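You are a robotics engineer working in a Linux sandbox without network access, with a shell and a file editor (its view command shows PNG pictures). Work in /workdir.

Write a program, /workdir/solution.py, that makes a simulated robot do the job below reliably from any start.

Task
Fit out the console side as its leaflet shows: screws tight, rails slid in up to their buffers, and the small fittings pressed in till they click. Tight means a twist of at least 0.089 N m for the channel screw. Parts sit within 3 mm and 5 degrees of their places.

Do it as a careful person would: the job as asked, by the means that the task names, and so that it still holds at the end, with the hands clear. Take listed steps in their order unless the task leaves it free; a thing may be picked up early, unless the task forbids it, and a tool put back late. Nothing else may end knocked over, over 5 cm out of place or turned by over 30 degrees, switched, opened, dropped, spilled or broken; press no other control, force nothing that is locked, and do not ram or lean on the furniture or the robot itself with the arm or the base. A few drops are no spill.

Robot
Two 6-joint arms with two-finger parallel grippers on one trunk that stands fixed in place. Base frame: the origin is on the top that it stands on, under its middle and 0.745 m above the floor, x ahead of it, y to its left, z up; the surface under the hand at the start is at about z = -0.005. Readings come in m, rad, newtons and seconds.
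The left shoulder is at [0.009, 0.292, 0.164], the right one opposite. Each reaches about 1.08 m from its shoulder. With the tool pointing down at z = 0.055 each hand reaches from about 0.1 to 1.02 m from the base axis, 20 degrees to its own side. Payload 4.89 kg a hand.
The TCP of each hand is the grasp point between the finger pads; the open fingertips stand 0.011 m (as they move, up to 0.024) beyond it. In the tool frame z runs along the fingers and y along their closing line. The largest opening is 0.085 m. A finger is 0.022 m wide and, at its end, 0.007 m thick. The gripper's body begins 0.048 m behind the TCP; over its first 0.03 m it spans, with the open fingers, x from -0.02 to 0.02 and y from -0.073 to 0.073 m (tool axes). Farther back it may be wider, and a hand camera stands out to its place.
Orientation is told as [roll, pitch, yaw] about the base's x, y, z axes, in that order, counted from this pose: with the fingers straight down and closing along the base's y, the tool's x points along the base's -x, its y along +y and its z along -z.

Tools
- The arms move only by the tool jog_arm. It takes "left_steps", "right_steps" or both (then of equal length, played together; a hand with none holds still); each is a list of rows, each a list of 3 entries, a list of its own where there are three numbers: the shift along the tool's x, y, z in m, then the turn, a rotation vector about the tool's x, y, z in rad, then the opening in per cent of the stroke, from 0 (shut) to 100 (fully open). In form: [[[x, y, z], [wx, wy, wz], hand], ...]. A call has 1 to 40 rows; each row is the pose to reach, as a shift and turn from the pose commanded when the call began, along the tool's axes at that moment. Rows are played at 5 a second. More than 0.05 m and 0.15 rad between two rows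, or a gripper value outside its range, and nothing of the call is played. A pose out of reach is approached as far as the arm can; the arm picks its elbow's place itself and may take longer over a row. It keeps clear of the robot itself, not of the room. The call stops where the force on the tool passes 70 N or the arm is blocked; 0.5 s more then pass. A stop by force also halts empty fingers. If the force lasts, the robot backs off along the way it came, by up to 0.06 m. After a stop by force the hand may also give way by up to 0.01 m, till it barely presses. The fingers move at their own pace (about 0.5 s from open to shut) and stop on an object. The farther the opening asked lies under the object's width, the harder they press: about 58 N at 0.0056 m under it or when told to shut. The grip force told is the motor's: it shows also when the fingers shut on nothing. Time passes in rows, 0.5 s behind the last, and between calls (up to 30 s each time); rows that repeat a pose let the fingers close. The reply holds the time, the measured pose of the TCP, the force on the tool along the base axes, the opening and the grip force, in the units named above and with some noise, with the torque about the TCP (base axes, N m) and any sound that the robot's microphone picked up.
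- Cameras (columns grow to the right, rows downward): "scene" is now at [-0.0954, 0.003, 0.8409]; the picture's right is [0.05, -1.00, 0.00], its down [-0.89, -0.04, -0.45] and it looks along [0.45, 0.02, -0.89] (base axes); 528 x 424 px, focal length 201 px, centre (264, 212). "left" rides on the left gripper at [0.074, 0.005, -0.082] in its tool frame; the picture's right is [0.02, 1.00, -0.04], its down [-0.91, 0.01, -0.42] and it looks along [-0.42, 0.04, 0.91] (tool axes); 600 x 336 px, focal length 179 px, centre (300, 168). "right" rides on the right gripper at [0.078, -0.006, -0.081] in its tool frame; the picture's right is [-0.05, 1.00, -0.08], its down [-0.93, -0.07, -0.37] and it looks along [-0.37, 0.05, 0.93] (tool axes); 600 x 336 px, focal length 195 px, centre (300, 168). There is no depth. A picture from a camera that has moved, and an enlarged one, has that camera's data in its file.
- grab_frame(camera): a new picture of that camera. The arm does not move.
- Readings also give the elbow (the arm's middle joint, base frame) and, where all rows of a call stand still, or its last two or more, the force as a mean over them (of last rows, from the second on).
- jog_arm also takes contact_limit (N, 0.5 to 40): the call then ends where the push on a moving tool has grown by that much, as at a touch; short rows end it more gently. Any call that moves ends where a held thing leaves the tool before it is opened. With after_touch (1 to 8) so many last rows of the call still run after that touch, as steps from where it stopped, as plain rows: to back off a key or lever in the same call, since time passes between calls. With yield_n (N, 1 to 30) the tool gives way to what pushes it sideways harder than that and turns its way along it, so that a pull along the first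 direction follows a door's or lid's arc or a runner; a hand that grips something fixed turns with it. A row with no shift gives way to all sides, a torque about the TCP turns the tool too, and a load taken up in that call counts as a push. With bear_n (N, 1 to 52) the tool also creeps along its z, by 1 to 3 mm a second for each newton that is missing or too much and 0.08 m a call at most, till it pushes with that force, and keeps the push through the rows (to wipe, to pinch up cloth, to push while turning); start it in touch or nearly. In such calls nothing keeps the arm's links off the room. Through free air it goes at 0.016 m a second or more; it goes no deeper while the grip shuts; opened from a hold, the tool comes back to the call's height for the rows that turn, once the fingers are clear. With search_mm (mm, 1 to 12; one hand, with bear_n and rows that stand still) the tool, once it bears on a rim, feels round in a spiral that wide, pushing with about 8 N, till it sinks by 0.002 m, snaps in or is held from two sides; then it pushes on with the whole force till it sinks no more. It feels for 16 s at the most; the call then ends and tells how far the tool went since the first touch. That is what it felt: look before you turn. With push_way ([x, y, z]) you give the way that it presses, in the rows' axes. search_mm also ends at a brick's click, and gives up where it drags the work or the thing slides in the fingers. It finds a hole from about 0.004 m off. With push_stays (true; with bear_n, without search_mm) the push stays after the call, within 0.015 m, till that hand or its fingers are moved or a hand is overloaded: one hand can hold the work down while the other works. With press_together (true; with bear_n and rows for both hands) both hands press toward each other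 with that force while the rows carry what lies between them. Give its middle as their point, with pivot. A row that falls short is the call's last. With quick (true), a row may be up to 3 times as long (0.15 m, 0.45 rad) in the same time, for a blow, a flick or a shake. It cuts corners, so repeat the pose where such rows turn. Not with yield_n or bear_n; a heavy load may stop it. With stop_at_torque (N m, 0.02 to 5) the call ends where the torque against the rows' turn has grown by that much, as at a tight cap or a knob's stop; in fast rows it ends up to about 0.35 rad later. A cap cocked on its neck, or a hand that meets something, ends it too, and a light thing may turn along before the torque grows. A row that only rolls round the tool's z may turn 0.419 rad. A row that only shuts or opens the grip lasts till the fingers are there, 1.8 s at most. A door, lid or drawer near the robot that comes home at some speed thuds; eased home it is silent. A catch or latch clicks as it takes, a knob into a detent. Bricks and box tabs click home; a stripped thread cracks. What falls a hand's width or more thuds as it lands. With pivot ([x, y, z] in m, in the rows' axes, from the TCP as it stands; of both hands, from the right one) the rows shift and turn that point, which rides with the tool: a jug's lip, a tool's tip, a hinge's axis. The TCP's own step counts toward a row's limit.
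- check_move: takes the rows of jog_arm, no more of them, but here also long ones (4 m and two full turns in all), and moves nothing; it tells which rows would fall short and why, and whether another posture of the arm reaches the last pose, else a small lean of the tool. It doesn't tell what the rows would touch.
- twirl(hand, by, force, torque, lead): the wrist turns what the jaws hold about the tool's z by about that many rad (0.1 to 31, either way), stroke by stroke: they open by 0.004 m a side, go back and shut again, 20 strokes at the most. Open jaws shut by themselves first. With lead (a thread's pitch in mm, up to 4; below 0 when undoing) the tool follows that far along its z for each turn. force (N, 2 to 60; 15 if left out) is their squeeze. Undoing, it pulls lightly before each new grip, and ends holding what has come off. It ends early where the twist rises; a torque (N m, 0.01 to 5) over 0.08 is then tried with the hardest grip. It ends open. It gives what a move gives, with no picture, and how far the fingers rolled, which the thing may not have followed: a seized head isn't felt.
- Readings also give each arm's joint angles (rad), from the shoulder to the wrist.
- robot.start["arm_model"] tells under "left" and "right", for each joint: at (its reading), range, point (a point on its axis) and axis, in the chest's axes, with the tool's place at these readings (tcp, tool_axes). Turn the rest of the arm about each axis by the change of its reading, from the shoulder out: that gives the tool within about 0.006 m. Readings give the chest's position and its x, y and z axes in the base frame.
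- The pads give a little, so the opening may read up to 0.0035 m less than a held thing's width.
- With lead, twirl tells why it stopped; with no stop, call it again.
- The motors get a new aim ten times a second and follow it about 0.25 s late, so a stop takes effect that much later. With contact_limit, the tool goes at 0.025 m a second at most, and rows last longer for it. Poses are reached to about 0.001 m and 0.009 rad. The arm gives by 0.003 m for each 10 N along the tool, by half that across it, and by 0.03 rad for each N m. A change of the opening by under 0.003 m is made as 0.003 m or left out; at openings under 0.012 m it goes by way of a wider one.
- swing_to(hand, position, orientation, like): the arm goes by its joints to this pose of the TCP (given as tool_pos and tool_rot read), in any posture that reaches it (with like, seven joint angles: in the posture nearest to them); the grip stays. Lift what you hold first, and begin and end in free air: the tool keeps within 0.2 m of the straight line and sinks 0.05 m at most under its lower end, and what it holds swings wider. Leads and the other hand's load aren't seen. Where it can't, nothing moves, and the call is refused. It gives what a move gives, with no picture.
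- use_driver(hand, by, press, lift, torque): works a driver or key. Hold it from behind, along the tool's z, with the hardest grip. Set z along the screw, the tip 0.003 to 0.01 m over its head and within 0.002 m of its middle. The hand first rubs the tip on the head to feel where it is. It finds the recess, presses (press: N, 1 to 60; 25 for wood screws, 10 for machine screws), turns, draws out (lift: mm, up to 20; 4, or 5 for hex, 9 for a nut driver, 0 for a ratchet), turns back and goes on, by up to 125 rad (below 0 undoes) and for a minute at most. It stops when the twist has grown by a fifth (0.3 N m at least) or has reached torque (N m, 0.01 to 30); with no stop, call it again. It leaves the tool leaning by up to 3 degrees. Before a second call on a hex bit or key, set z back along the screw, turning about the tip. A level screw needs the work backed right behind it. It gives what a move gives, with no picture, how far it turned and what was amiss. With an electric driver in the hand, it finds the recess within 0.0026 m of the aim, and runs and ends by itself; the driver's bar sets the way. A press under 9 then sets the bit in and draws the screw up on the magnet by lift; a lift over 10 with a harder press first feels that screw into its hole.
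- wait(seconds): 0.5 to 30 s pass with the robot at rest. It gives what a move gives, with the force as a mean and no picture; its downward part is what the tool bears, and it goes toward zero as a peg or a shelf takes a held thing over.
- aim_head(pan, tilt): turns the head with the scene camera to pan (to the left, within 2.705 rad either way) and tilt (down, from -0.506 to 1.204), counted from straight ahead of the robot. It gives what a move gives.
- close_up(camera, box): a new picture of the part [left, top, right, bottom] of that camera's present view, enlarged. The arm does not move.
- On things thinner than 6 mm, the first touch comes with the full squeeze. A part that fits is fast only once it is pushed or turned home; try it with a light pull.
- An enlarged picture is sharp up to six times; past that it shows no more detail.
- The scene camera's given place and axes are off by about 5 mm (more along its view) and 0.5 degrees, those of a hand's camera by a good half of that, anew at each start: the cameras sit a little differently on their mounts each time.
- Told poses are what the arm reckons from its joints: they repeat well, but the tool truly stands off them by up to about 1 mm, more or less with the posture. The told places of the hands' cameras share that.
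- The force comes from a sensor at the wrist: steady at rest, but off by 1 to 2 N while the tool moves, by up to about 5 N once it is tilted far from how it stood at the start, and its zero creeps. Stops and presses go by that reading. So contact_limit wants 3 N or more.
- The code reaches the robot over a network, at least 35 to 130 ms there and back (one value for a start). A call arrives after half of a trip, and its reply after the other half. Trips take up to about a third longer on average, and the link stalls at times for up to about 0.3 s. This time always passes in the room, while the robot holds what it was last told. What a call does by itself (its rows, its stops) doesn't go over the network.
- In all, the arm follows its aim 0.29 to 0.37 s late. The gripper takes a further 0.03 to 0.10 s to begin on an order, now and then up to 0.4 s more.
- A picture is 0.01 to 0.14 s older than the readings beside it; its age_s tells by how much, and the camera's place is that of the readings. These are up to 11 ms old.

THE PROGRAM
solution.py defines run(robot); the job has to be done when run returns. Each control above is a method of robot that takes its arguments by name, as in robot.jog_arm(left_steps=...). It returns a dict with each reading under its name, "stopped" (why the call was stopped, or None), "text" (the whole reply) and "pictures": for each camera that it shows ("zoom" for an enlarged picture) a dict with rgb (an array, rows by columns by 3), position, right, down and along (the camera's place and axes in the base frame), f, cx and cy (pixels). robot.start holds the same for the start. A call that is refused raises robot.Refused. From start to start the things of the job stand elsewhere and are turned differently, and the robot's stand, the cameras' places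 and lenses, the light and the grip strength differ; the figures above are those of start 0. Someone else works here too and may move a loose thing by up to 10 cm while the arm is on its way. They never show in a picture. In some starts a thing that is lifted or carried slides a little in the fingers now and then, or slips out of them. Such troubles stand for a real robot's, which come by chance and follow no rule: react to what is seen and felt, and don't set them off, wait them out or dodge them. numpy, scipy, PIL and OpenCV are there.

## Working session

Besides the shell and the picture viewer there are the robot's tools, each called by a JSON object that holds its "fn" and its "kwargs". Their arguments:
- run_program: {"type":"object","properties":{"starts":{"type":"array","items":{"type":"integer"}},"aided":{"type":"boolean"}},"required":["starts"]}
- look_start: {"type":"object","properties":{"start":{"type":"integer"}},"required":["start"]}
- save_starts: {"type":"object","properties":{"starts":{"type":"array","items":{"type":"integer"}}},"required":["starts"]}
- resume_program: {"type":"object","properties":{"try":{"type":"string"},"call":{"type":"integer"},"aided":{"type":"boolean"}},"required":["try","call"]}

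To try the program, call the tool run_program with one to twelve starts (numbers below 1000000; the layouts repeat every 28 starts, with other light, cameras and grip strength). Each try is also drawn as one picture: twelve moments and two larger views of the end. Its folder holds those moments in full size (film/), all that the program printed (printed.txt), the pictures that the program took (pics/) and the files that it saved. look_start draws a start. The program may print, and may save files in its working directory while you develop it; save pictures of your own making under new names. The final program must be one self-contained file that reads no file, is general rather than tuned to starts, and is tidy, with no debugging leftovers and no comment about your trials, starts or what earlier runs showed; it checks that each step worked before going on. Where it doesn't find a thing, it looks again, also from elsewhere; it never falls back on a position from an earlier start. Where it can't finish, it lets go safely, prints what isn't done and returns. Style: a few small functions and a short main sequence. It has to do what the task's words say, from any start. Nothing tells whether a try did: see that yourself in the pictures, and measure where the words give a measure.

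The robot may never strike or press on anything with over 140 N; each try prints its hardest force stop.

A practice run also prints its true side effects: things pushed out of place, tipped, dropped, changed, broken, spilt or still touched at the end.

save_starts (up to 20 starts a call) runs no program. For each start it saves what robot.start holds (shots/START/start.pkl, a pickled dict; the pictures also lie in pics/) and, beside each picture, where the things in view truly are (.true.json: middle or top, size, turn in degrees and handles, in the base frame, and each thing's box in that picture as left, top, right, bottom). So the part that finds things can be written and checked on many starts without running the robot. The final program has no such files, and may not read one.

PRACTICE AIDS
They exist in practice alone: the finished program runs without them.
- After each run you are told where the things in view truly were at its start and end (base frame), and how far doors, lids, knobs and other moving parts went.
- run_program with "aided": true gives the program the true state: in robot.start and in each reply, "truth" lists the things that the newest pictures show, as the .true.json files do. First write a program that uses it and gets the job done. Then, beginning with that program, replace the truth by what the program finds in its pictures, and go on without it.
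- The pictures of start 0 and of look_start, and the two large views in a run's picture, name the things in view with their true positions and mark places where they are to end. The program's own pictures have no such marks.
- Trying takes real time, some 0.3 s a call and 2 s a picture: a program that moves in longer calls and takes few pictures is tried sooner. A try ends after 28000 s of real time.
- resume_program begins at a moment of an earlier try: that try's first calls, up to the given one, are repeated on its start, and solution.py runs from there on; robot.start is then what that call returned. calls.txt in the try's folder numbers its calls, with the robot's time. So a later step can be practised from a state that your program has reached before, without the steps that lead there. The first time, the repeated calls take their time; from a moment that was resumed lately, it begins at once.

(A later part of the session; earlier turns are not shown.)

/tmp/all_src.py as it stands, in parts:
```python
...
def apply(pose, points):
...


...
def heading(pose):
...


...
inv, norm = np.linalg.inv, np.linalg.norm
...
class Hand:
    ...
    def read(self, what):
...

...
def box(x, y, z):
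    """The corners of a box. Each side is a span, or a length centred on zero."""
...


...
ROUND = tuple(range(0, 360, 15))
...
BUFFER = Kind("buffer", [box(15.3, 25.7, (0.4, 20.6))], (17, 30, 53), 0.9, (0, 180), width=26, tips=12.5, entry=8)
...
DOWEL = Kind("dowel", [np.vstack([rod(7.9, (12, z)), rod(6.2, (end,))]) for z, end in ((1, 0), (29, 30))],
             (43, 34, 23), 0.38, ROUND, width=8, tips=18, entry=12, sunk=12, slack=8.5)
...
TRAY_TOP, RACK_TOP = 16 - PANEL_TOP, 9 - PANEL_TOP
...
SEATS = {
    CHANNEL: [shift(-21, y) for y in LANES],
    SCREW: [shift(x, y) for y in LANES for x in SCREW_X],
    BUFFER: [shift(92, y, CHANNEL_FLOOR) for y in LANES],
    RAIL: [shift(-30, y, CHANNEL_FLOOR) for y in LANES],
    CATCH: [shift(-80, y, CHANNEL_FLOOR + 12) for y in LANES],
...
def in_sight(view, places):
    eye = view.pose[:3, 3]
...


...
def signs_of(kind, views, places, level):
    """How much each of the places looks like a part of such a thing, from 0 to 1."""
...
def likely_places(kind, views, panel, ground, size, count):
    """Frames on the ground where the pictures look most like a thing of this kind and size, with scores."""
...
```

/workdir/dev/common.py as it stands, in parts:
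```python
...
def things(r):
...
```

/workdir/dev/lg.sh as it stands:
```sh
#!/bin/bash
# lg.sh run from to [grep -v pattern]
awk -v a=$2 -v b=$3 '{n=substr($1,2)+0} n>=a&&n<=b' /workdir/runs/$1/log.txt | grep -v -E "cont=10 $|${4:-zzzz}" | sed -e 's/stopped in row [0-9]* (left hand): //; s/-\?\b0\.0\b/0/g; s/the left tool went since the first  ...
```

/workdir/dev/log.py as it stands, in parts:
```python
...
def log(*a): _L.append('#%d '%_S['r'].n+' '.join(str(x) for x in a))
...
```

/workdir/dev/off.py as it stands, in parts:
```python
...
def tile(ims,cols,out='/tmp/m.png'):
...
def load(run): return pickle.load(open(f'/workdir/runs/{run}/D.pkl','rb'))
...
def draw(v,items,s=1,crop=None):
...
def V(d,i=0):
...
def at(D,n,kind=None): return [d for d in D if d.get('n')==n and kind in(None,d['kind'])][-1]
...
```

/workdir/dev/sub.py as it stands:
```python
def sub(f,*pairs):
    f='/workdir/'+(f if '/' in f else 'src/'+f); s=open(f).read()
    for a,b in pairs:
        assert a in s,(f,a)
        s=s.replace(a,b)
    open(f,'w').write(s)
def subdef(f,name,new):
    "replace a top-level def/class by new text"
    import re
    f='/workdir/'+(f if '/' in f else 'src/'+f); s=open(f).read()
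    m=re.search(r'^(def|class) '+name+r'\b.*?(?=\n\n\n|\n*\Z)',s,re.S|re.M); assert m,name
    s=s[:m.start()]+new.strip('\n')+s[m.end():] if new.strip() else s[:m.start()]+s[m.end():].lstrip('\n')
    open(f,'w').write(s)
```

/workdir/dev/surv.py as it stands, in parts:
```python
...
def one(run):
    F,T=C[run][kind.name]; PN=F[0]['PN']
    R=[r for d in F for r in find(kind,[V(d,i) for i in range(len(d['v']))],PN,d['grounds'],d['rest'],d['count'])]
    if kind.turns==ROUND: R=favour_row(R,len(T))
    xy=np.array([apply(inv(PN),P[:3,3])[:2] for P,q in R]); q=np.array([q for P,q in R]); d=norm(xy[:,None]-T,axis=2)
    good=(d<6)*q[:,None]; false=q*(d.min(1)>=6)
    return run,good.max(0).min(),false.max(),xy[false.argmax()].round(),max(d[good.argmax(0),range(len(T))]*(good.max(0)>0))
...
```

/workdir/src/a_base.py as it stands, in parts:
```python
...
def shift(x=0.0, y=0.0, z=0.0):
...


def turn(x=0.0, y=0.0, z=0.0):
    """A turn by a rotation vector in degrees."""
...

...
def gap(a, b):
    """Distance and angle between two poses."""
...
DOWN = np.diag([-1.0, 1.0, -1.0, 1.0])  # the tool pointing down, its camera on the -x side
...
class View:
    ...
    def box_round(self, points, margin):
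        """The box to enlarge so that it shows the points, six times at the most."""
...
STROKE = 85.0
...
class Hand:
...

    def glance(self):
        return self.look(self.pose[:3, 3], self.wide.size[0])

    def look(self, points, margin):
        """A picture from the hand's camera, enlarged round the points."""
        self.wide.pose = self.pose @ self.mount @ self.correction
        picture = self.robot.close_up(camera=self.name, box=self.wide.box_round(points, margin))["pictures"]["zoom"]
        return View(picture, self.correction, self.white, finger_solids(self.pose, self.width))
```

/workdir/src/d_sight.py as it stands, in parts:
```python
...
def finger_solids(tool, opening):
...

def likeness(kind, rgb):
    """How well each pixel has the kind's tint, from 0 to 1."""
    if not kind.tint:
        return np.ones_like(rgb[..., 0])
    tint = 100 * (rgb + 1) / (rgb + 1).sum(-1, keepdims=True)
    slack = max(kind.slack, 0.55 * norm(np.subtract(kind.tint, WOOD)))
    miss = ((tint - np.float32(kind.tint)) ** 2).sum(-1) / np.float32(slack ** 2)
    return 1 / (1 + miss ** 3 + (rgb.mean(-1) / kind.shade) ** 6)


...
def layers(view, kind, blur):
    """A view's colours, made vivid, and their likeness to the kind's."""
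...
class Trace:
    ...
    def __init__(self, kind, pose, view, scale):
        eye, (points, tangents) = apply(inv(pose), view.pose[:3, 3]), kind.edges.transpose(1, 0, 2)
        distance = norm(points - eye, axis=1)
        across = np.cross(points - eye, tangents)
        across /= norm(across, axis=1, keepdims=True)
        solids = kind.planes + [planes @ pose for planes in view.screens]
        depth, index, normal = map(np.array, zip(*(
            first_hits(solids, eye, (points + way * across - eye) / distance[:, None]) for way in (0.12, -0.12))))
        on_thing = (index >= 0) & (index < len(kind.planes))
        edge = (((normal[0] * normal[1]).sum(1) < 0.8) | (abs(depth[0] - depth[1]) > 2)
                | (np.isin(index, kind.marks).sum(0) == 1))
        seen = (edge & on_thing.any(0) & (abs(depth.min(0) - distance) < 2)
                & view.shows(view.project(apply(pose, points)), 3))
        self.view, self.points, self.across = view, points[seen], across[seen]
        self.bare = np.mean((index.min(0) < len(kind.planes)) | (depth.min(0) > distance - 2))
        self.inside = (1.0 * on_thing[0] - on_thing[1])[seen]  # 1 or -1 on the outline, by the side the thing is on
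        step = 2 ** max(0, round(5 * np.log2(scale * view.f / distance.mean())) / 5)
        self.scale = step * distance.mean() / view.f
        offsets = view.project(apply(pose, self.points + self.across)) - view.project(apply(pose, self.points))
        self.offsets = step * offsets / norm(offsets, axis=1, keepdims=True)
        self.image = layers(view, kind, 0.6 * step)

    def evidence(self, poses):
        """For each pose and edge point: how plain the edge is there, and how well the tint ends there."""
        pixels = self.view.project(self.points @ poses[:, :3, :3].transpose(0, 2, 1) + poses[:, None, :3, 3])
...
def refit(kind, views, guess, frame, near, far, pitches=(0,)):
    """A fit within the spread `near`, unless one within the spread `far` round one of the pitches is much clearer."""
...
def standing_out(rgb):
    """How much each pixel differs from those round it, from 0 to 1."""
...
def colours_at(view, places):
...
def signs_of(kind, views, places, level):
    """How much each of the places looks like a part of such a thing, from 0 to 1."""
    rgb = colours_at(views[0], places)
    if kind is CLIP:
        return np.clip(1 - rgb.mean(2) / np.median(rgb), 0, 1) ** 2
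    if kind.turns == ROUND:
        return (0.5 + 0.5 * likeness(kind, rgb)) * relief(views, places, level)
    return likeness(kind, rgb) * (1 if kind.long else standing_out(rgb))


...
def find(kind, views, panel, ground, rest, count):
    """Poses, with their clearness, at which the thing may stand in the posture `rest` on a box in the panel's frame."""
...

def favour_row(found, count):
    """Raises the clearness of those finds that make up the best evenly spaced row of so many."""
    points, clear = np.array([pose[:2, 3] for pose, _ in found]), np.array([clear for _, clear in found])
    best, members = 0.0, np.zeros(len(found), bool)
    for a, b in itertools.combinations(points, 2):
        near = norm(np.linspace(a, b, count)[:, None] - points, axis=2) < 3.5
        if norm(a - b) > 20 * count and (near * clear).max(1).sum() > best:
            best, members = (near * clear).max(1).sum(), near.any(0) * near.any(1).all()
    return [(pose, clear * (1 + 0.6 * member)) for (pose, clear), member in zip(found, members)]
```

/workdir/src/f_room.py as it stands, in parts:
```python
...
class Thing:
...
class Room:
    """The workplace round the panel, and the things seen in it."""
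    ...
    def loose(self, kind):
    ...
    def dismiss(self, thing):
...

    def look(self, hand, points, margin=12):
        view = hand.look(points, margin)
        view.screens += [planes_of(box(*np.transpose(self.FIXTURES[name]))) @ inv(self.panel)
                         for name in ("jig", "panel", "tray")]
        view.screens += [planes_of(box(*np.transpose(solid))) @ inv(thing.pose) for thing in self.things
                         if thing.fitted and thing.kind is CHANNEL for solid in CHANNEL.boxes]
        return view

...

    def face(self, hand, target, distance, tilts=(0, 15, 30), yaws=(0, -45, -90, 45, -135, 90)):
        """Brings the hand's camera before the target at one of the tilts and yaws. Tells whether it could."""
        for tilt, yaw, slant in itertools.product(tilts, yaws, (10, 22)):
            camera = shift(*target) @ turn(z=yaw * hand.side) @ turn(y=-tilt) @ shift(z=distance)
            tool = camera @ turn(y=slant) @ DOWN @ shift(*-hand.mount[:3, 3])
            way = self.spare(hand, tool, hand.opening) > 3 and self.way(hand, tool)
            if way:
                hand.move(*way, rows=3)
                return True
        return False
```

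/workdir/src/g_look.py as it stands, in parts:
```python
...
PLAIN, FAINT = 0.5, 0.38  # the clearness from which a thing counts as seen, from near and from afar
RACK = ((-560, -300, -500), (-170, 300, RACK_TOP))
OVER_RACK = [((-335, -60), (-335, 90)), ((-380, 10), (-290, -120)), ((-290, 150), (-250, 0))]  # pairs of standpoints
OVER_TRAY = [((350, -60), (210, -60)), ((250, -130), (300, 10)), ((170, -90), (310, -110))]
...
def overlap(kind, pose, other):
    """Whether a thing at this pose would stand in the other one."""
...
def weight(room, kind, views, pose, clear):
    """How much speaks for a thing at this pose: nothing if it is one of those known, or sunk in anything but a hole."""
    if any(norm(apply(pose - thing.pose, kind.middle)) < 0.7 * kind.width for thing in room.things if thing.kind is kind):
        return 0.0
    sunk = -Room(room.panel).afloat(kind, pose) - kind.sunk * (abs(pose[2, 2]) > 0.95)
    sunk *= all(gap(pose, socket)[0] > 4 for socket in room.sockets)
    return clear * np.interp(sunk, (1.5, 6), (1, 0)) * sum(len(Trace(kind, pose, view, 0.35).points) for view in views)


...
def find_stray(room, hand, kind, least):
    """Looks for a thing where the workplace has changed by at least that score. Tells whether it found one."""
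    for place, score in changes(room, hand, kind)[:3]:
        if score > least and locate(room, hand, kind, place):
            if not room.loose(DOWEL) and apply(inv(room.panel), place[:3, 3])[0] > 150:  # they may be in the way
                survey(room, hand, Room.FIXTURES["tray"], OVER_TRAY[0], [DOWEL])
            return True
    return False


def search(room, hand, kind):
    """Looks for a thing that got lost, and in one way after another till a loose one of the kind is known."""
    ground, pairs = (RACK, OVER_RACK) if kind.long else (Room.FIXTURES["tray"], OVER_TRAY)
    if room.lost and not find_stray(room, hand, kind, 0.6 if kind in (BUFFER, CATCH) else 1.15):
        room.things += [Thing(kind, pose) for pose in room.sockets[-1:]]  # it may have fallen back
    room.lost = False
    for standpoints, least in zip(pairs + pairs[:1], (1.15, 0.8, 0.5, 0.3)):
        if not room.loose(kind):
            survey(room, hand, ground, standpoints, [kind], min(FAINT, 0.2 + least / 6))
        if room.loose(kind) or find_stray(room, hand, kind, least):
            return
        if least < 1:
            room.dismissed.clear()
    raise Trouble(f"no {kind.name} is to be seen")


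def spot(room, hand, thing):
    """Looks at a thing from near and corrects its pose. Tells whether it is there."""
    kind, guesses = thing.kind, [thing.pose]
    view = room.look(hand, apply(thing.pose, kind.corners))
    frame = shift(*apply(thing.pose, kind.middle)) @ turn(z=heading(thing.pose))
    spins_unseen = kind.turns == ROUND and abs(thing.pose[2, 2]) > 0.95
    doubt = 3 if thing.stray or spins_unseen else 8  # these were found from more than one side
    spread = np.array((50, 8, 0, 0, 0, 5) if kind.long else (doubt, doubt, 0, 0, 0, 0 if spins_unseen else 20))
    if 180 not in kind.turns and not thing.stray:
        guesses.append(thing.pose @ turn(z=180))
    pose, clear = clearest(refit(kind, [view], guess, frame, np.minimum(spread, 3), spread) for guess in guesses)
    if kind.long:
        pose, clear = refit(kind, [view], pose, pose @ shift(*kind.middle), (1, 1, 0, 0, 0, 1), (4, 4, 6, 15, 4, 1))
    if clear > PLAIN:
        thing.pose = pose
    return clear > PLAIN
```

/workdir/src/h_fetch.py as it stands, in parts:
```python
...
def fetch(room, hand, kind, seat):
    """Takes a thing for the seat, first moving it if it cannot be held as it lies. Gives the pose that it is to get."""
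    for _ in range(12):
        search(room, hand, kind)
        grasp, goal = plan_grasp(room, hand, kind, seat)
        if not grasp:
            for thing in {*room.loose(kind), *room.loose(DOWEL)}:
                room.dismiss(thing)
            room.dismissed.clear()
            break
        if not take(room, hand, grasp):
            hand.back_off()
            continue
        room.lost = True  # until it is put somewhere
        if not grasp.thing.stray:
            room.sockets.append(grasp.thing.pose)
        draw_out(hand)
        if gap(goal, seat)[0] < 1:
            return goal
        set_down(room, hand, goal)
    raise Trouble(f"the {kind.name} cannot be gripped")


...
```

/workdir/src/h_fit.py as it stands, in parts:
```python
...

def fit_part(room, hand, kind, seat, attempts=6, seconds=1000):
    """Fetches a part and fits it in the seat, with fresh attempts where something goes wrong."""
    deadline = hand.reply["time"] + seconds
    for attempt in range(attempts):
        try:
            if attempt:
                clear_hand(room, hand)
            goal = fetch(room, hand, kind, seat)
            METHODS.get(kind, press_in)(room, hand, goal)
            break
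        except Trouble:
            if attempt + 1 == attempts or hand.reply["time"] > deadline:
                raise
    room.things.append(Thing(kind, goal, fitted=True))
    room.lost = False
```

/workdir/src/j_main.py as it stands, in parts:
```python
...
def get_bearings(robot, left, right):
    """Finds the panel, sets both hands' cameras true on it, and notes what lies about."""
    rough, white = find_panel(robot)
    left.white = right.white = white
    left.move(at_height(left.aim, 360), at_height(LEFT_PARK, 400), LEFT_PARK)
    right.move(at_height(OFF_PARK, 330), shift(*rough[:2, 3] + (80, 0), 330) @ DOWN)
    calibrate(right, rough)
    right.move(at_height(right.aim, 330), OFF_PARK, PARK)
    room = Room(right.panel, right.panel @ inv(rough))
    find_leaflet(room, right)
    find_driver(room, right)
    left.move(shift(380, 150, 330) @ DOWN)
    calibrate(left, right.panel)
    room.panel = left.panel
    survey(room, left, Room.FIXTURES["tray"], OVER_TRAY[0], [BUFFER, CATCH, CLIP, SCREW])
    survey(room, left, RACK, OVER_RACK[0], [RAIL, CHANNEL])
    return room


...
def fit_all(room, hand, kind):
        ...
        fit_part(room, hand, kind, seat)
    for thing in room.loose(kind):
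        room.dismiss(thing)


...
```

View /tmp/m.png

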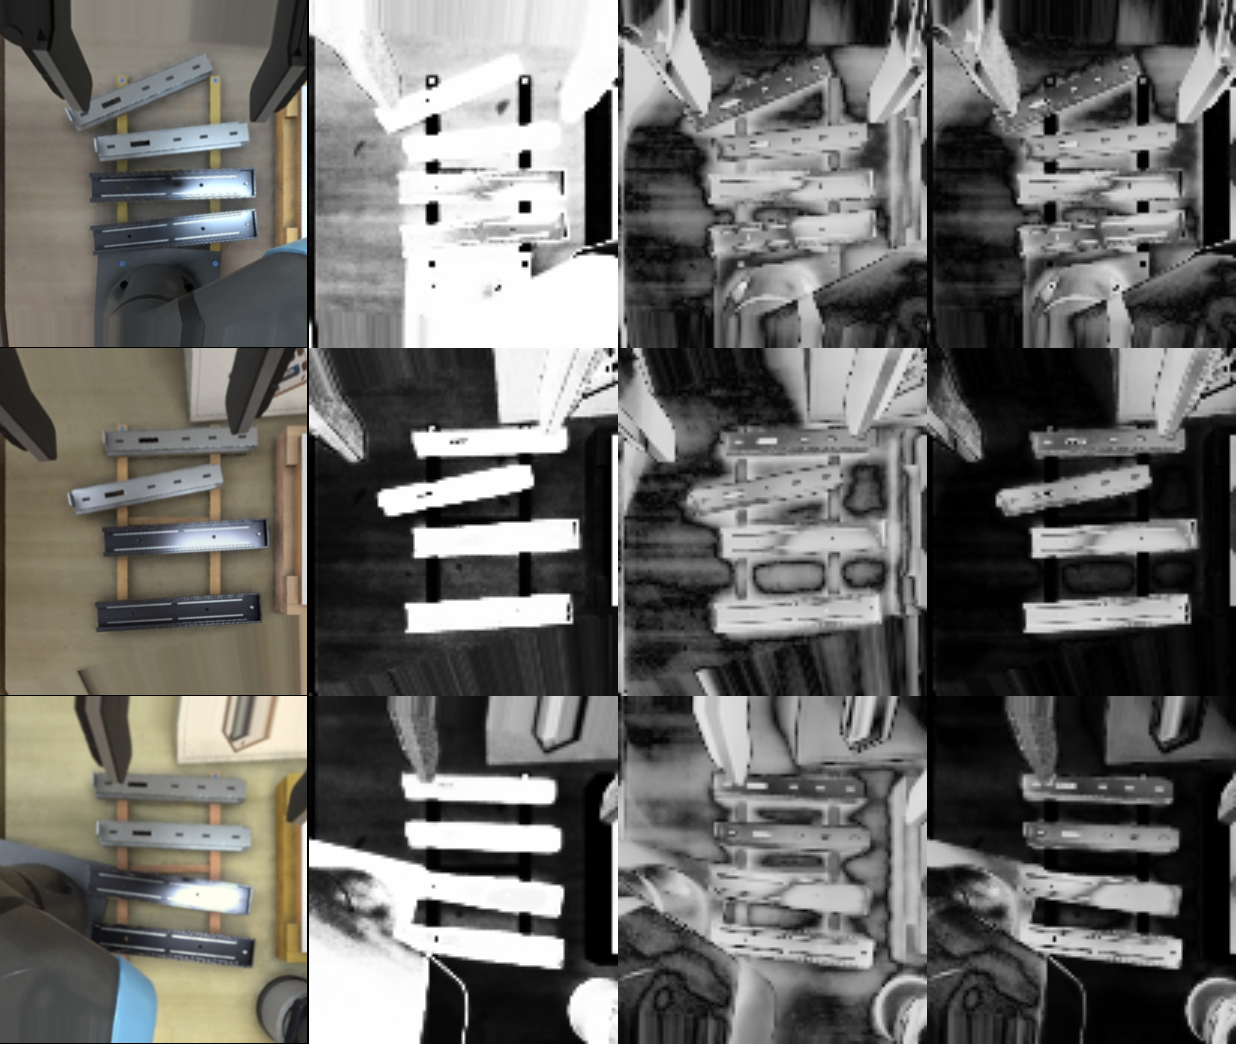

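```bash
cd /workdir && cat > /tmp/e.py <<'E'
exec(open('dev/sub.py').read())
sub('d_sight.py',
('''def likeness(kind, rgb):''','''def tint_of(rgb):
    return 100 * (rgb + 1) / (rgb + 1).sum(-1, keepdims=True)


def likeness(kind, rgb):'''),
('''    tint = 100 * (rgb + 1) / (rgb + 1).sum(-1, keepdims=True)
''',''),
("miss = ((tint - np.float32","miss = ((tint_of(rgb) - np.float32"),
('''    return likeness(kind, rgb) * (1 if kind.long else standing_out(rgb))
''','''    if kind.long:  # steel is bluer than the bench
        blueness = tint_of(rgb) @ (-1, 0, 1)
        bench = np.percentile(blueness, 35)
        return np.clip((blueness - bench) / max(4, -0.8 * bench), 0, 1)
    return likeness(kind, rgb) * standing_out(rgb)
'''))
E
python3 /tmp/e.py; python3 dev/surv.py rail,channel; cat > /tmp/a.py <<'E'
exec(open('/workdir/dev/off.py').read())
C=pickle.load(open('/tmp/surv.pkl','rb')); B=[]
for run in C:
    if 'rail' not in C[run]: continue
    F,T=C[run]['rail']; d=F[0]; PN=d['PN']; v=V(d,0)
    x,y=np.meshgrid(np.arange(-590,-130,4.5),np.arange(260,-260,-4.5))
    b=tint_of(colours_at(v,apply(PN,np.dstack([x,y,0*x+RACK_TOP+13]))))@(-1,0,1)
    r=tint_of(colours_at(v,apply(PN,np.c_[T+(25,6),[RACK_TOP+12]*2])[None]))@(-1,0,1)
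    B.append((round(np.percentile(b,35)),round(r.mean())))
print(sorted(B))
E
python3 /tmp/a.py
```

```text
rail 40 median true 1.32 false 0.51 max false 0.86 err 1.7 110s
   053_3 0.96/0.86@-248,-266; 056_66 1.01/0.53@-233,246; 057_88 1.12/0.63@-280,57; 057_58 1.18/0.67@-266,209; 057_69 1.18/0.64@-336,-113; 053_11 0.97/0.43@-207,220; 046_41 1.41/0.85@-420,-60;
channel 40 median true 1.51 false 0.72 max false 1.20 err 2.8 168s
   056_65 1.53/1.12@-222,-138; 056_74 1.63/1.20@-204,210; 055_43 1.18/0.72@-322,135; 057_96 1.22/0.74@-322,50; 057_68 1.17/0.64@-222,-153; 056_72 1.20/0.66@-224,-217; 054_15 1.35/0.79@-222,-129;
[(-15, -4), (-14, -3), (-14, -1), (-13, -1), (-13, -1), (-12, -2), (-12, -2), (-12, -1), (-12, -1), (-12, 0), (-12, 0), (-12, 0), (-12, 1), (-12, 2), (-12, 2), (-12, 2), (-11, -2), (-11, -2), (-11, 0), (-11, 0), (-11, 0), (-11, 0), (-11, 1), (-10, -1), (-10, 1), (-10, 1), (-10, 2), (-9, 0), (-9, 0), (-9, 1), (-9, 2), (-9, 3), (-8, 1), (-8, 1), (-8, 1), (-8, 3), (-7, 0), (-7, 3), (-7, 3), (-7, 3), (-6, 1), (-6, 2), (-6, 2), (-6, 3), (-5, 2), (-5, 3), (-5, 3), (-4, 4)]
```

```bash
cd /workdir; cat > /tmp/a.py <<'E'
exec(open('/workdir/dev/off.py').read())
C=pickle.load(open('/tmp/surv.pkl','rb')); B=[]
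for run in C:
  for k in('screw','dowel'):
    if k not in C[run]: continue
    F,T=C[run][k]; d=F[0]; PN=d['PN']
    x,y=np.meshgrid(np.linspace(210,420,8),np.linspace(-120,25,5))
    pl=apply(PN,np.dstack([x,y,0*x+TRAY_TOP+10])); o=[]
    for i in range(2):
        v=V(d,i); P=inv(PN)@v.pose; o+=[round(in_sight(v,pl).mean(),2),P[:3,3].round().astype(int).tolist(),round(heading(P))]
    B.append((min(o[0],o[3]),run,k,round(heading(PN)),*o))
B.sort()
for b in B[:12]+B[40:43]: print(*b)
E
python3 /tmp/a.py
```

```text
0.9 046_start16 dowel -84 0.9 [348, -57, 216] -147 1.0 [210, -57, 216] 169
0.92 046_start12 dowel -77 0.92 [352, -58, 217] -144 1.0 [214, -60, 217] 171
0.92 057_start89 dowel -98 1.0 [351, -61, 212] -166 0.92 [211, -61, 212] -166
0.92 057_start89 screw -98 1.0 [350, -62, 212] -166 0.92 [210, -62, 212] -166
0.95 046_start15 dowel -79 0.95 [349, -63, 211] -148 1.0 [207, -61, 211] 167
0.95 057_start96 dowel -77 0.95 [349, -54, 210] -147 1.0 [213, -55, 209] 168
0.95 057_start96 screw -77 0.95 [348, -55, 210] -147 1.0 [212, -56, 210] 168
0.98 046_start12 screw -77 1.0 [352, -59, 216] -144 0.98 [213, -60, 216] 171
0.98 046_start41 dowel -92 1.0 [350, -57, 212] 176 0.98 [211, -56, 212] 176
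0.98 055_start43 dowel -79 0.98 [347, -59, 212] -149 1.0 [208, -57, 213] 166
0.98 055_start43 screw -79 0.98 [347, -60, 211] -149 1.0 [208, -57, 211] 166
1.0 046_start15 screw -79 1.0 [349, -63, 210] -148 1.0 [207, -62, 211] 167
1.0 053_start39 screw -90 1.0 [349, -63, 213] -179 1.0 [209, -63, 214] -179
1.0 053_start42 dowel -87 1.0 [350, -62, 219] 174 1.0 [210, -62, 219] 174
1.0 053_start42 screw -87 1.0 [350, -63, 219] 174 1.0 [209, -63, 219] 174
```

```bash
cd /workdir && cat > /tmp/a.py <<'E'
exec(open('/workdir/dev/off.py').read())
S=[]
for run in sorted(glob.glob('runs/05[5-7]_*')):
    run=run[5:]
    try: D=load(run)
    except Exception: continue
    cal=[d for d in D if d['tag']=='cal']
    if len(cal)<2: continue
    PN=cal[1]['PN']; last=-9
    for d in D:
        if d['tag']=='spot' and d['kind']=='dowel' and d['guess'][2,2]>.999:
            g=apply(inv(PN),d['guess'][:3,3]); T=np.array([(u,-115) for u in range(215,420,40)]); k=norm(T-g[:2],axis=1).argmin()
            if norm(T[k]-g[:2])<9 and sum(s['run']==run and s['k']==k for s in S)<2:
                S.append(dict(d,run=run,PN=PN,k=k,true=T[k],second=d['n']-last<=3,T=None))
            last=d['n']
pickle.dump(S,open('/tmp/dspot.pkl','wb'))
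for sec in(0,1):
    A=[s for s in S if s['second']==sec]
    for key in('guess','P'):
        E=np.array([apply(inv(s['PN']),s[key if s['q']>.5 else 'guess'][:3,3])[:2]-s['true'] for s in A]); n=norm(E-np.median(E,0),axis=1)
        print(sec,key,len(A),'median',np.median(E,0),'pct 50/90/97/100',np.percentile(n,[50,90,97,100]))
E
python3 /tmp/a.py
```

```text
0 guess 151 median [-0.19  0.27] pct 50/90/97/100 [0.53 1.25 1.64 7.4 ]
0 P 151 median [-0.2  -0.01] pct 50/90/97/100 [0.57 1.21 1.66 1.85]
1 guess 149 median [-0.2 -0. ] pct 50/90/97/100 [0.56 1.21 1.67 1.86]
1 P 149 median [ 0.05 -0.01] pct 50/90/97/100 [ 0.5   1.06  1.57 17.84]
```

```bash
cd /workdir && grep -H "spot dowel" runs/05[5-7]_*/log.txt | python3 -c "
import sys,re
for l in sys.stdin:
    m=re.match(r'runs/(\S+)/log.txt:(#\d+) +spot dowel (\S+) \[(\S+) (\S+) ',l)
    if float(m[3])>.5 and abs(complex(float(m[4]),float(m[5])))>2: print(m[1].replace('start',''),*m.groups()[1:],end='; ')
"; echo; W=170 dev/lg.sh 057_start62 840 910 'height|jog' | head -40
```

```text
056_56 #875 0.89 -0.4 10.4; 056_56 #897 1.22 -0.3 -9.2; 056_65 #964 0.80 2.6 2.3; 056_65 #1020 0.61 16.6 9.5; 056_65 #1028 0.56 4.8 -1.8; 056_65 #1034 0.53 3.3 -0.7; 056_65 #1036 0.51 -2.2 0.8; 056_65 #1050 0.80 22.9 13.0; 056_68 #746 0.93 -3.3 -17.3; 056_68 #755 0.51 -2.1 1.7; 056_68 #757 1.12 27.5 6.2; 056_68 #1367 0.94 -2.7 -17.3; 056_68 #1376 0.52 -2.5 1.4; 056_68 #1378 0.93 18.6 6.3; 056_68 #1395 0.72 6.6 6.0; 056_68 #1409 0.99 -3.1 -17.0; 056_68 #1418 0.51 -2.6 1.5; 056_68 #1420 0.90 19.8 6.4; 056_68 #1455 1.03 -3.3 -17.4; 056_68 #1466 0.62 7.5 5.7; 056_68 #1477 0.58 7.4 5.9; 056_68 #1491 1.04 -3.1 -17.2; 056_68 #1500 0.51 -1.9 1.8; 056_68 #1502 0.51 -1.6 1.3; 056_68 #1509 0.61 2.3 -3.4; 056_68 #1532 0.96 -3.4 -16.7; 056_68 #1543 0.51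 8.9 -4.8; 056_68 #1577 0.92 -3.3 -16.8; 056_68 #1590 0.78 5.7 -14.1; 056_68 #1602 0.77 -2.8 9.3; 056_68 #1616 0.89 -3.5 -16.7; 056_68 #1629 0.68 3.5 -15.2; 056_68 #1679 0.90 -3.3 -16.8; 056_68 #1711 0.92 -3.5 -16.9; 056_68 #1726 0.52 -6.4 2.1; 056_68 #1735 0.63 7.4 8.8; 056_68 #1767 0.97 -3.2 -17.0; 056_68 #1780 0.53 -6.6 1.5; 056_68 #1789 0.64 7.1 8.8; 056_68 #1819 0.54 14.4 13.8; 056_68 #1827 0.60 16.2 13.2; 056_68 #1835 0.66 15.3 13.4; 056_68 #2043 1.01 -4.8 0.7; 056_68 #2049 1.14 -10.8 0.2; 056_68 #2057 1.30 -3.7 -2.3; 056_68 #2059 1.09 -3.2 0.2; 056_74 #878 0.97 -2.8 1.5; 057_62 #835 0.97 5.1 -3.2; 057_62 #849 0.73 4.9 -0.2; 057_62 #851 0.89 -3.9 -0.2; 057_62 #865 0.79 4.0 0.0; 057_62 #867 0.84 -3.5 -0.1; 057_62 #947 1.01 -3.5 -0.6; 057_62 #1118 0.93 5.4 -3.1; 057_62 #1133 0.77 4.8 -0.4; 057_62 #1135 0.93 -3.5 0.0; 057_62 #1149 0.75 3.3 0.1; 057_62 #1151 0.89 -3.3 -0.0; 057_62 #1181 0.55 -1.8 -1.7; 057_62 #1409 1.07 -4.3 -1.0; 057_62 #1432 0.55 -7.4 -0.5; 057_62 #1438 0.59 -7.4 -6.3; 057_62 #1445 0.54 -6.8 6.1; 057_62 #1520 0.93 4.9 -3.5; 057_62 #1534 0.76 4.6 -0.4; 057_62 #1536 0.86 -3.4 0.2; 057_62 #1549 0.74 3.6 0.0; 057_62 #1551 0.82 -3.4 0.0; 057_62 #1581 0.54 -4.7 4.8; 057_62 #1625 0.52 2.7 -0.7; 057_62 #1695 0.52 -2.5 1.7; 057_62 #1713 0.55 -1.3 1.7; 057_62 #1750 0.53 -6.7 -0.3; 057_62 #1756 0.51 -7.5 -7.3; 057_62 #1763 0.55 -7.4 6.4; 057_69 #863 0.73 5.9 -7.5; 057_69 #881 0.92 -1.7 5.9; 057_89 #1093 0.63 -2.0 0.6; 057_89 #1095 0.69 -2.6 -1.0; 057_89 #1124 0.76 -3.2 0.8; 057_89 #1145 0.73 -2.1 0.1; 057_96 #959 0.59 7.2 -7.5; 057_96 #967 0.53 7.4 7.2; 057_96 #1063 0.81 -1.8 4.0; 057_96 #1069 1.29 -3.4 0.4; 057_96 #1148 0.77 -1.3 3.9; 057_96 #1154 1.19 -3.2 0.5; 057_96 #1240 0.81 -1.2 3.8; 057_96 #1368 0.72 -1.2 4.0; 057_96 #1406 0.61 5.4 -0.4; 057_96 #1414 0.56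 -4.2 0.1; 057_96 #1468 0.86 -1.3 3.9; 057_96 #1480 1.56 -3.0 0.2; 057_96 #1554 0.67 -1.2 3.9; 057_96 #1566 1.15 -3.3 0.5; 057_96 #1640 0.79 -1.4 4.1; 
#846 PLAN dowel at [415 -121 -38 0 -45] tool [413 -118 5 10 135] c15 w8 goal [110 -107 -12 0 -45] tool [107 -104 31 10 135]
#849 spot dowel 0.73 [4.9 -0.2 0 0 0 0] true[-9.4 3.2 0.1]t0
#851 spot dowel 0.89 [-3.9 -0.2 0 0 0 0] true[-5.5 3.4 0.1]t0
#851 !! not taken dowel w18.1 True
#862 PLAN dowel at [416 -122 -38 0 -45] tool [413 -119 5 10 135] c15 w8 goal [110 -107 -12 0 -45] tool [107 -104 31 10 135]
#865 spot dowel 0.79 [4.0 0 0 0 0 0] true[-9.5 3.4 0.1]t0
#867 spot dowel 0.84 [-3.5 -0.1 0 0 0 0] true[-6.0 3.5 0.1]t0
#867 !! not taken dowel w18.1 False
#874 find dowel 0.51[276 15] 0.45[294 -114] 0.45[254 -114] 0.45[348 19] 0.44[334 -114] 0.43[417 -117] 0.41[214 -114] 0.33[192 -4] 0.30[418 34]
#874 find dowel 0.57[294 -114] 0.54[276 15] 0.53[214 -114] 0.52[254 -114] 0.43[334 -114] 0.42[348 19] 0.30[421 -116]
#883 CHANGES 1.0[-108 105 12] 0.8[110 105 12] 0.7[213 -99 -21]
#889 find dowel 0.36[281 19] 0.35[332 2] 0.33[260 19] 0.31[269 -23]
#889 find dowel 0.39[281 19] 0.35[332 2] 0.31[266 19] 0.31[330 15]
#892 PLAN dowel at [332 2 -38 0 15] tool [332 2 4 0 15] c0 w8 goal [110 -107 -12 0 15] tool [110 -107 30 0 15]
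#895 spot dowel 0.11 [7.2 7.4 0 0 0 0] 
#897 spot dowel 0.24 [-0.9 7.5 0 0 0 0] 
#901 !! not taken dowel w18.1 False
#908 find dowel 0.53[334 -114] 0.53[294 -114] 0.50[254 -114] 0.44[215 -114] 0.41[277 15] 0.39[374 -114] 0.36[348 19] 0.33[419 -117]
#908 find dowel 0.63[254 -114] 0.61[294 -114] 0.56[334 -114] 0.55[215 -114] 0.44[374 -114] 0.44[277 15] 0.32[359 15] 0.32[419 -117] 0.30[271 -135]
```

```bash
cd /workdir && cat > /tmp/a.py <<'E'
exec(open('/workdir/dev/off.py').read())
ims=[]
for run,ns in (('057_start62',(835,849,851)),('057_start69',(863,881)),('057_start96',(1063,1069,1406))):
    D=load(run)
    for n in ns:
        d=at(D,n,'dowel'); ims.append(np.vstack([draw(V(d),[(DOWEL,d[k],'%d %.2f'%(n,d['q']))],s=.8,crop=(160,200)) for k in('guess','P')]))
tile(ims,8)
E
python3 /tmp/a.py;  W=170 dev/lg.sh 057_start62 800 846 'height' | tail -14
```

```text
#809 PLAN dowel at [414 -114 -38 0 -15] tool [410 -113 5 10 165] c12 w8 goal [110 -107 -12 0 -15] tool [106 -106 31 10 165]
#812 spot dowel 0.93 [0.4 -0.5 0 0 0 0] true[0.6 -0.8 0.1]t0
#814 spot dowel 0.97 [-0.2 -0.2 0 0 0 0] true[0.8 -0.6 0.1]t0
#815 jog l [409.2 -114.1 7.4] F [1 0 0] w18.1 cont=10 left hand out of reach, approached as far as the arm can: row 4 (row 4: the arm would meet the robot's body; short b
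#815 !! not taken dowel w18.1 True
#830 PLAN dowel at [414 -115 -38 0 -45] tool [411 -112 5 10 135] c15 w8 goal [110 -107 -12 0 -45] tool [107 -104 31 10 135]
#833 spot dowel 0.90 [0.3 0.1 0 0 0 0] true[0.6 -0.3 0.1]t0
#835 spot dowel 0.97 [5.1 -3.2 0 0 0 0] true[-4.5 3.0 0.1]t0
#835 !! not taken dowel w18.1 True
#846 PLAN dowel at [415 -121 -38 0 -45] tool [413 -118 5 10 135] c15 w8 goal [110 -107 -12 0 -45] tool [107 -104 31 10 135]
```

View /tmp/m.png

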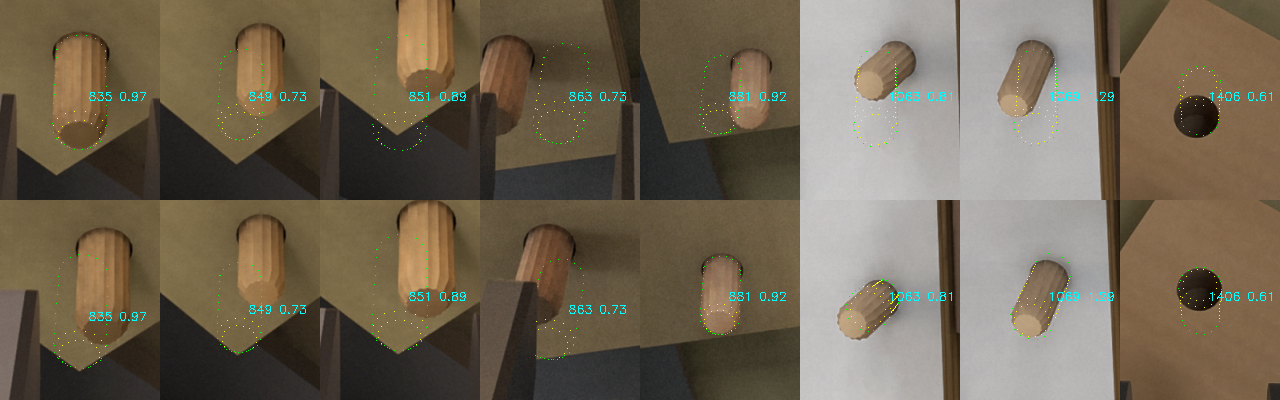

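```bash
cd /workdir && cat > /tmp/e.py <<'E'
exec(open('dev/sub.py').read())
sub('d_sight.py',
('''        self.image = layers(view, kind, 0.6 * step)
''','''        self.image = layers(view, kind, 0.6 * step)
        if kind is DOWEL:  # its tint tells nothing on a wooden ground
            self.inside *= 1 - np.percentile(self.image[::8, ::8, 3], 70)
'''))
E
python3 dev/surv.py dowel; python3 /tmp/e.py; cat > /tmp/a.py <<'E'
exec(open('/workdir/dev/off.py').read())
from multiprocessing import Pool
cv2.setNumThreads(1)
S=pickle.load(open('/tmp/dspot.pkl','rb'))
D=load('057_start62'); PN=[d for d in D if d['tag']=='cal'][1]['PN']
S+=[dict(at(D,n,'dowel'),PN=PN,true=np.array((415,-115)),second=2,run='62') for n in(835,849,851)]
def one(s):
    P,q=refit(DOWEL,[V(s)],s['guess'],s['frame'],(3,3,0,0,0,0),(3,3,0,0,0,0)); return apply(inv(s['PN']),P[:3,3])[:2]-s['true'],q
with Pool(2) as p: R=p.map(one,S)
for sec in(0,1,2):
    E=np.array([r[0] for r,s in zip(R,S) if s['second']==sec]); q=np.array([r[1] for r,s in zip(R,S) if s['second']==sec]); n=norm(E,axis=1)
    print(sec,np.percentile(n,[50,90,97,100]),'q',np.percentile(q,[1,5,50]),[(round(a,1),round(b,2)) for a,b in zip(n.tolist(),q.tolist()) if a>2.3])
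E
python3 /tmp/a.py; python3 dev/surv.py dowel
```

```text
dowel 38 median true 1.03 false 0.47 max false 0.67 err 3.4 167s
   057_69 0.00/0.49@348,20; 057_89 0.00/0.47@276,14; 056_65 0.50/0.47@277,15; 046_12 0.91/0.67@278,19; 057_68 0.81/0.51@275,14; 057_62 0.95/0.59@276,15; 054_15 0.85/0.46@347,15;
0 [0.63 1.32 1.77 2.57] q [0.59 0.66 0.88] [(2.6, 0.92)]
1 [0.49 1.06 1.47 2.3 ] q [0.64 0.71 0.85] []
2 [0.9  2.76 3.09 3.23] q [0.42 0.46 0.83] [(3.2, 0.41)]
dowel 38 median true 0.99 false 0.48 max false 0.67 err 4.6 170s
   057_89 0.00/0.48@276,14; 056_65 0.48/0.46@277,16; 057_69 0.62/0.49@348,20; 046_12 0.91/0.67@277,19; 057_68 0.81/0.51@275,14; 057_62 0.95/0.59@276,15; 053_36 0.85/0.47@340,-22;
```

```bash
cd /workdir && cat > /tmp/e.py <<'E'
exec(open('dev/sub.py').read())
subdef('d_sight.py','favour_row','''
def best_row(found, count):
    """The evenly spaced row of so many things that the finds bear out best, if there is one: clearer than each find alone."""
    points, clear = np.array([pose[:3, 3] for pose, _ in found]), np.array([clear for _, clear in found])
    best, row = 0.0, []
    for a, b in itertools.combinations(points, 2):
        miss = norm(np.linspace(a, b, count)[:, None] - points, axis=2)
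        support = clear * np.clip(1 - (miss / 6) ** 2, 0, 1)
        if norm(a - b) > 20 * count and support.max(1).min() > 0.1 and support.max(1).sum() > best:
            best, members = support.max(1).sum(), support.argmax(1)
            step, first = np.polyfit(range(count), points[members], 1, w=clear[members] ** 2)
            row = [(shift(*first + k * step), 1.6 * clear[members].mean()) for k in range(count)]
    return row
''')
sub('f_room.py',
('''    def look(self, hand, points''','''    def forget(self, kind):
        """Drops what is known of the loose things of a kind, and of where they are not."""
        self.things = [thing for thing in self.things if thing.fitted or thing.kind is not kind]
        self.dismissed = [thing for thing in self.dismissed if thing.kind is not kind]

    def look(self, hand, points'''),
('''yaws=(0, -45, -90, 45, -135, 90)):
        """Brings the hand's camera before the target at one of the tilts and yaws. Tells whether it could."""
        for tilt, yaw, slant in itertools.product(tilts, yaws, (10, 22)):
            camera = shift(*target) @ turn(z=yaw * hand.side) @ turn(y=-tilt) @ shift(z=distance)
            tool = camera @ turn(y=slant) @ DOWN @ shift(*-hand.mount[:3, 3])
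''','''yaws=(0, -45, -90, 45, -135, 90), show=None):
        """Brings the hand's camera before the target at one of the tilts and yaws. Tells whether it could.

        Of points that it is to show, it gets as many as it can into the picture.
        """
        tools = [shift(*target) @ turn(z=yaw * hand.side) @ turn(y=-tilt) @ shift(z=distance)
                 @ turn(y=slant) @ DOWN @ shift(*-hand.mount[:3, 3])
                 for tilt, yaw, slant in itertools.product(tilts, yaws, (10, 22))]
        if show is not None:
            tools.sort(key=lambda tool: -in_sight(hand.view_from(tool), show).sum())
        for tool in tools:
'''))
sub('a_base.py',
('''    def glance(self):''','''    def view_from(self, tool):
        """The camera's field of view with the tool at this pose."""
        self.wide.pose, self.wide.screens = tool @ self.mount @ self.correction, finger_solids(tool, self.opening)
        return self.wide

    def glance(self):'''),
('''        self.wide.pose = self.pose @ self.mount @ self.correction
        picture = self.robot.close_up(camera=self.name, box=self.wide.box_round(points, margin))["pictures"]["zoom"]
''','''        area = self.view_from(self.pose).box_round(points, margin)
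        picture = self.robot.close_up(camera=self.name, box=area)["pictures"]["zoom"]
'''))
subdef('g_look.py','survey','''
def views_of(room, hand, ground, standpoints):
    """Views of the rack or the tray from standpoints in the panel's frame."""
    (x, y), top = np.transpose(ground)[:2], ground[1][2]
    for standpoint in standpoints:
        below = room.panel @ shift(*standpoint, top)
        if ground is RACK:
            if room.face(hand, below[:3, 3], 330):
                yield room.look(hand, apply(below, box(420, 420, 0)))
        else:
            grid = apply(room.panel, list(itertools.product(np.linspace(*x, 6), np.linspace(*y, 4), [top + 10])))
            if room.face(hand, below[:3, 3], 240, show=grid):
                yield room.look(hand, grid, 26)


def survey(room, hand, ground, standpoints, kinds, least=FAINT):
    """Looks at a ground from two standpoints, and notes the things that were missing, the clearest first."""
    hand.opening = STROKE
    views, finds = list(views_of(room, hand, ground, standpoints)), []
    for kind in kinds * (len(views) == 2):
        rest, count = shift(z=-kind.sunk), len(SEATS[kind])
        area = Room.FIXTURES["tray"] if kind is BUFFER else ground  # it has no socket, and may lie at the very edge
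        found = [result for pair in (views, views[::-1])
                 for result in find(kind, pair[:1] if kind.long else pair, room.panel, area, rest, 3 * count + 4)]
        found += best_row(found, count) if kind.turns == ROUND else []
        finds += [(clear, kind, pose) for pose, clear in found if clear > least * (2.3 if kind.long else 1)]
    for _, kind, pose in sorted(finds, key=lambda result: -result[0]):
        known = (any(overlap(kind, pose, other) for other in room.things + ([] if kind.long else room.dismissed))
                 or any(other.kind is kind and gap(other.pose, pose)[0] < 6 for other in room.dismissed))
        if not known and sum(thing.kind is kind for thing in room.things) < len(SEATS[kind]):
            room.things.append(Thing(kind, pose))
''')
sub('g_look.py',
('''OVER_RACK =''','''TRAY = ((207, -127, -500), (423, 28, TRAY_TOP))  # the part of it that has sockets
OVER_RACK ='''),
('''survey(room, hand, Room.FIXTURES["tray"], OVER_TRAY[0], [DOWEL])''','''survey(room, hand, TRAY, OVER_TRAY[0], [DOWEL])'''),
('''else (Room.FIXTURES["tray"], OVER_TRAY)''','''else (TRAY, OVER_TRAY)'''),
('''            room.dismissed.clear()
''','''            room.forget(kind)
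'''),
('''    if any(norm(apply(pose - thing.pose, kind.middle)) < 0.7 * kind.width for thing in room.things if thing.kind is kind):
        return 0.0
''','''    axis = np.linspace(0.4, 1.6, 7)[:, None] * kind.middle if kind.turns == ROUND else kind.middle[None]
    if any(norm(apply(pose, axis)[:, None] - apply(thing.pose, axis), axis=2).min() < 0.7 * kind.width
           for thing in room.things if thing.kind is kind):
        return 0.0
'''),
('''    if clear > PLAIN:
        thing.pose = pose
    return clear > PLAIN
''','''    seen = clear > PLAIN * (1.3 if kind.long and not thing.stray else 1)
    if seen:
        thing.pose = pose
    return seen
'''))
sub('j_main.py',
('Room.FIXTURES["tray"]','TRAY'),
('''    for thing in room.loose(kind):
        room.dismiss(thing)
''','''    room.forget(kind)
    room.dismissed += [Thing(kind, pose) for pose in room.sockets]  # empty sockets may look like other things
'''))
sub('h_fetch.py',
('''            for thing in {*room.loose(kind), *room.loose(DOWEL)}:
                room.dismiss(thing)
            room.dismissed.clear()
''','''            room.lost = any(thing.stray for thing in room.loose(kind))
            room.forget(kind)
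            room.forget(DOWEL)
'''))
sub('h_fit.py',('seconds=1000','seconds=2000'))
sub('dev/surv.py',('R=favour_row(R,len(T))','R+=best_row(R,len(T))'),("d['grounds']","(d['grounds'] if kind.long or kind is BUFFER else TRAY)"))
E
python3 /tmp/e.py; ./build.sh; python3 dev/surv.py dowel,screw; grep -H " spot channel" runs/05[3-7]_*/log.txt | grep -v start88 | awk '{print $4, $1}' | sort -n | head -14 | sed 's/runs.//;s/.log.txt//' | tr '\n' ';'
```

```text
dowel 38 median true 1.25 false 0.47 max false 0.65 err 2.5 122s
   057_64 0.00/0.51@349,20; 057_89 0.00/0.47@276,14; 057_69 0.00/0.42@348,16; 046_12 1.10/0.65@277,19; 057_68 1.08/0.51@275,14; 053_11 1.08/0.46@348,21; 057_62 1.23/0.60@280,19;
screw 40 median true 2.04 false 0.94 max false 1.08 err 1.9 77s
   056_65 1.97/1.05@224,-34; 056_56 1.95/1.02@225,-33; 053_32 1.93/0.99@223,-49; 053_3 1.91/0.95@221,-50; 055_60 2.04/1.07@223,-48; 057_69 2.00/1.02@212,-36; 053_11 1.94/0.94@214,-15;
0.00 057_start75:#140;0.01 057_start75:#140;0.01 057_start75:#140;0.02 057_start69:#147;0.04 056_start66:#134;0.04 057_start69:#147;0.04 057_start69:#147;0.07 056_start66:#134;0.07 056_start66:#134;0.38 053_start32:#152;0.39 056_start72:#114;0.40 056_start72:#88;0.41 056_start68:#92;0.41 057_start68:#120;
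```

```bash
cd /workdir && grep -H " spot channel" runs/05[3-7]_*/log.txt | grep -v start88 | awk '{q[$1]=$4} END{for(k in q) print q[k],k}' | sort -n | head -9 | sed 's/runs.//;s/.log.txt//' | tr '\n' ';'; cat > /tmp/a.py <<'E'
exec(open('/workdir/dev/off.py').read())
C=pickle.load(open('/tmp/surv.pkl','rb'))
ims=[]
for run in ['057_start64','057_start69','056_start65']:
    F,T=C[run]['dowel']; d=F[0]; PN=d['PN']; views=[V(d,i) for i in range(2)]
    x,y=np.meshgrid(np.arange(340,450,.4),np.arange(-80,-150,-.4))
    level=PN[2,3]+TRAY_TOP
    pl=apply(PN,np.dstack([x,y,0*x+TRAY_TOP+9]))
    for v in views: ims.append(np.clip(colours_at(v,pl)*1.4,0,255).astype(np.uint8))
    x,y=np.meshgrid(np.arange(340,450,1.),np.arange(-80,-150,-1.))
    pl=apply(PN,np.dstack([x,y,0*x+TRAY_TOP+9]))
    ims.append(cv2.resize((255*signs_of(DOWEL,views,pl,level)).astype(np.uint8),None,fx=2.5,fy=2.5))
    for vs in(views,views[::-1]): print(run,[(apply(inv(PN),P[:3,3])[:2].round().tolist(),round(float(q),2)) for P,q in likely_places(DOWEL,vs,PN,Room.FIXTURES['tray'],np.array((7.9,7.9,18)),22) if apply(inv(PN),P[:3,3])[0]>360 and apply(inv(PN),P[:3,3])[1]<-100])
tile(ims,3)
E
python3 /tmp/a.py
```

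```text
0.01 057_start75:#140;0.04 057_start69:#147;0.07 056_start66:#134;0.88 053_start3:#120;0.90 053_start11:#105;0.94 053_start32:#117;0.96 056_start72:#114;0.96 056_start72:#86;0.96 056_start72:#88;057_start64 [([381.0, -115.0], 0.37), ([425.0, -115.0], 0.35), ([425.0, -101.0], 0.09), ([416.0, -137.0], 0.08)]
057_start64 [([376.0, -114.0], 0.35), ([423.0, -115.0], 0.31), ([416.0, -137.0], 0.11)]
057_start69 [([424.0, -115.0], 0.37), ([375.0, -114.0], 0.32), ([381.0, -115.0], 0.3)]
057_start69 [([424.0, -115.0], 0.33), ([375.0, -114.0], 0.32)]
056_start65 [([423.0, -116.0], 0.29), ([375.0, -113.0], 0.25), ([430.0, -102.0], 0.11), ([388.0, -133.0], 0.09)]
056_start65 [([423.0, -115.0], 0.27), ([375.0, -113.0], 0.23), ([388.0, -133.0], 0.11), ([404.0, -136.0], 0.08)]
```

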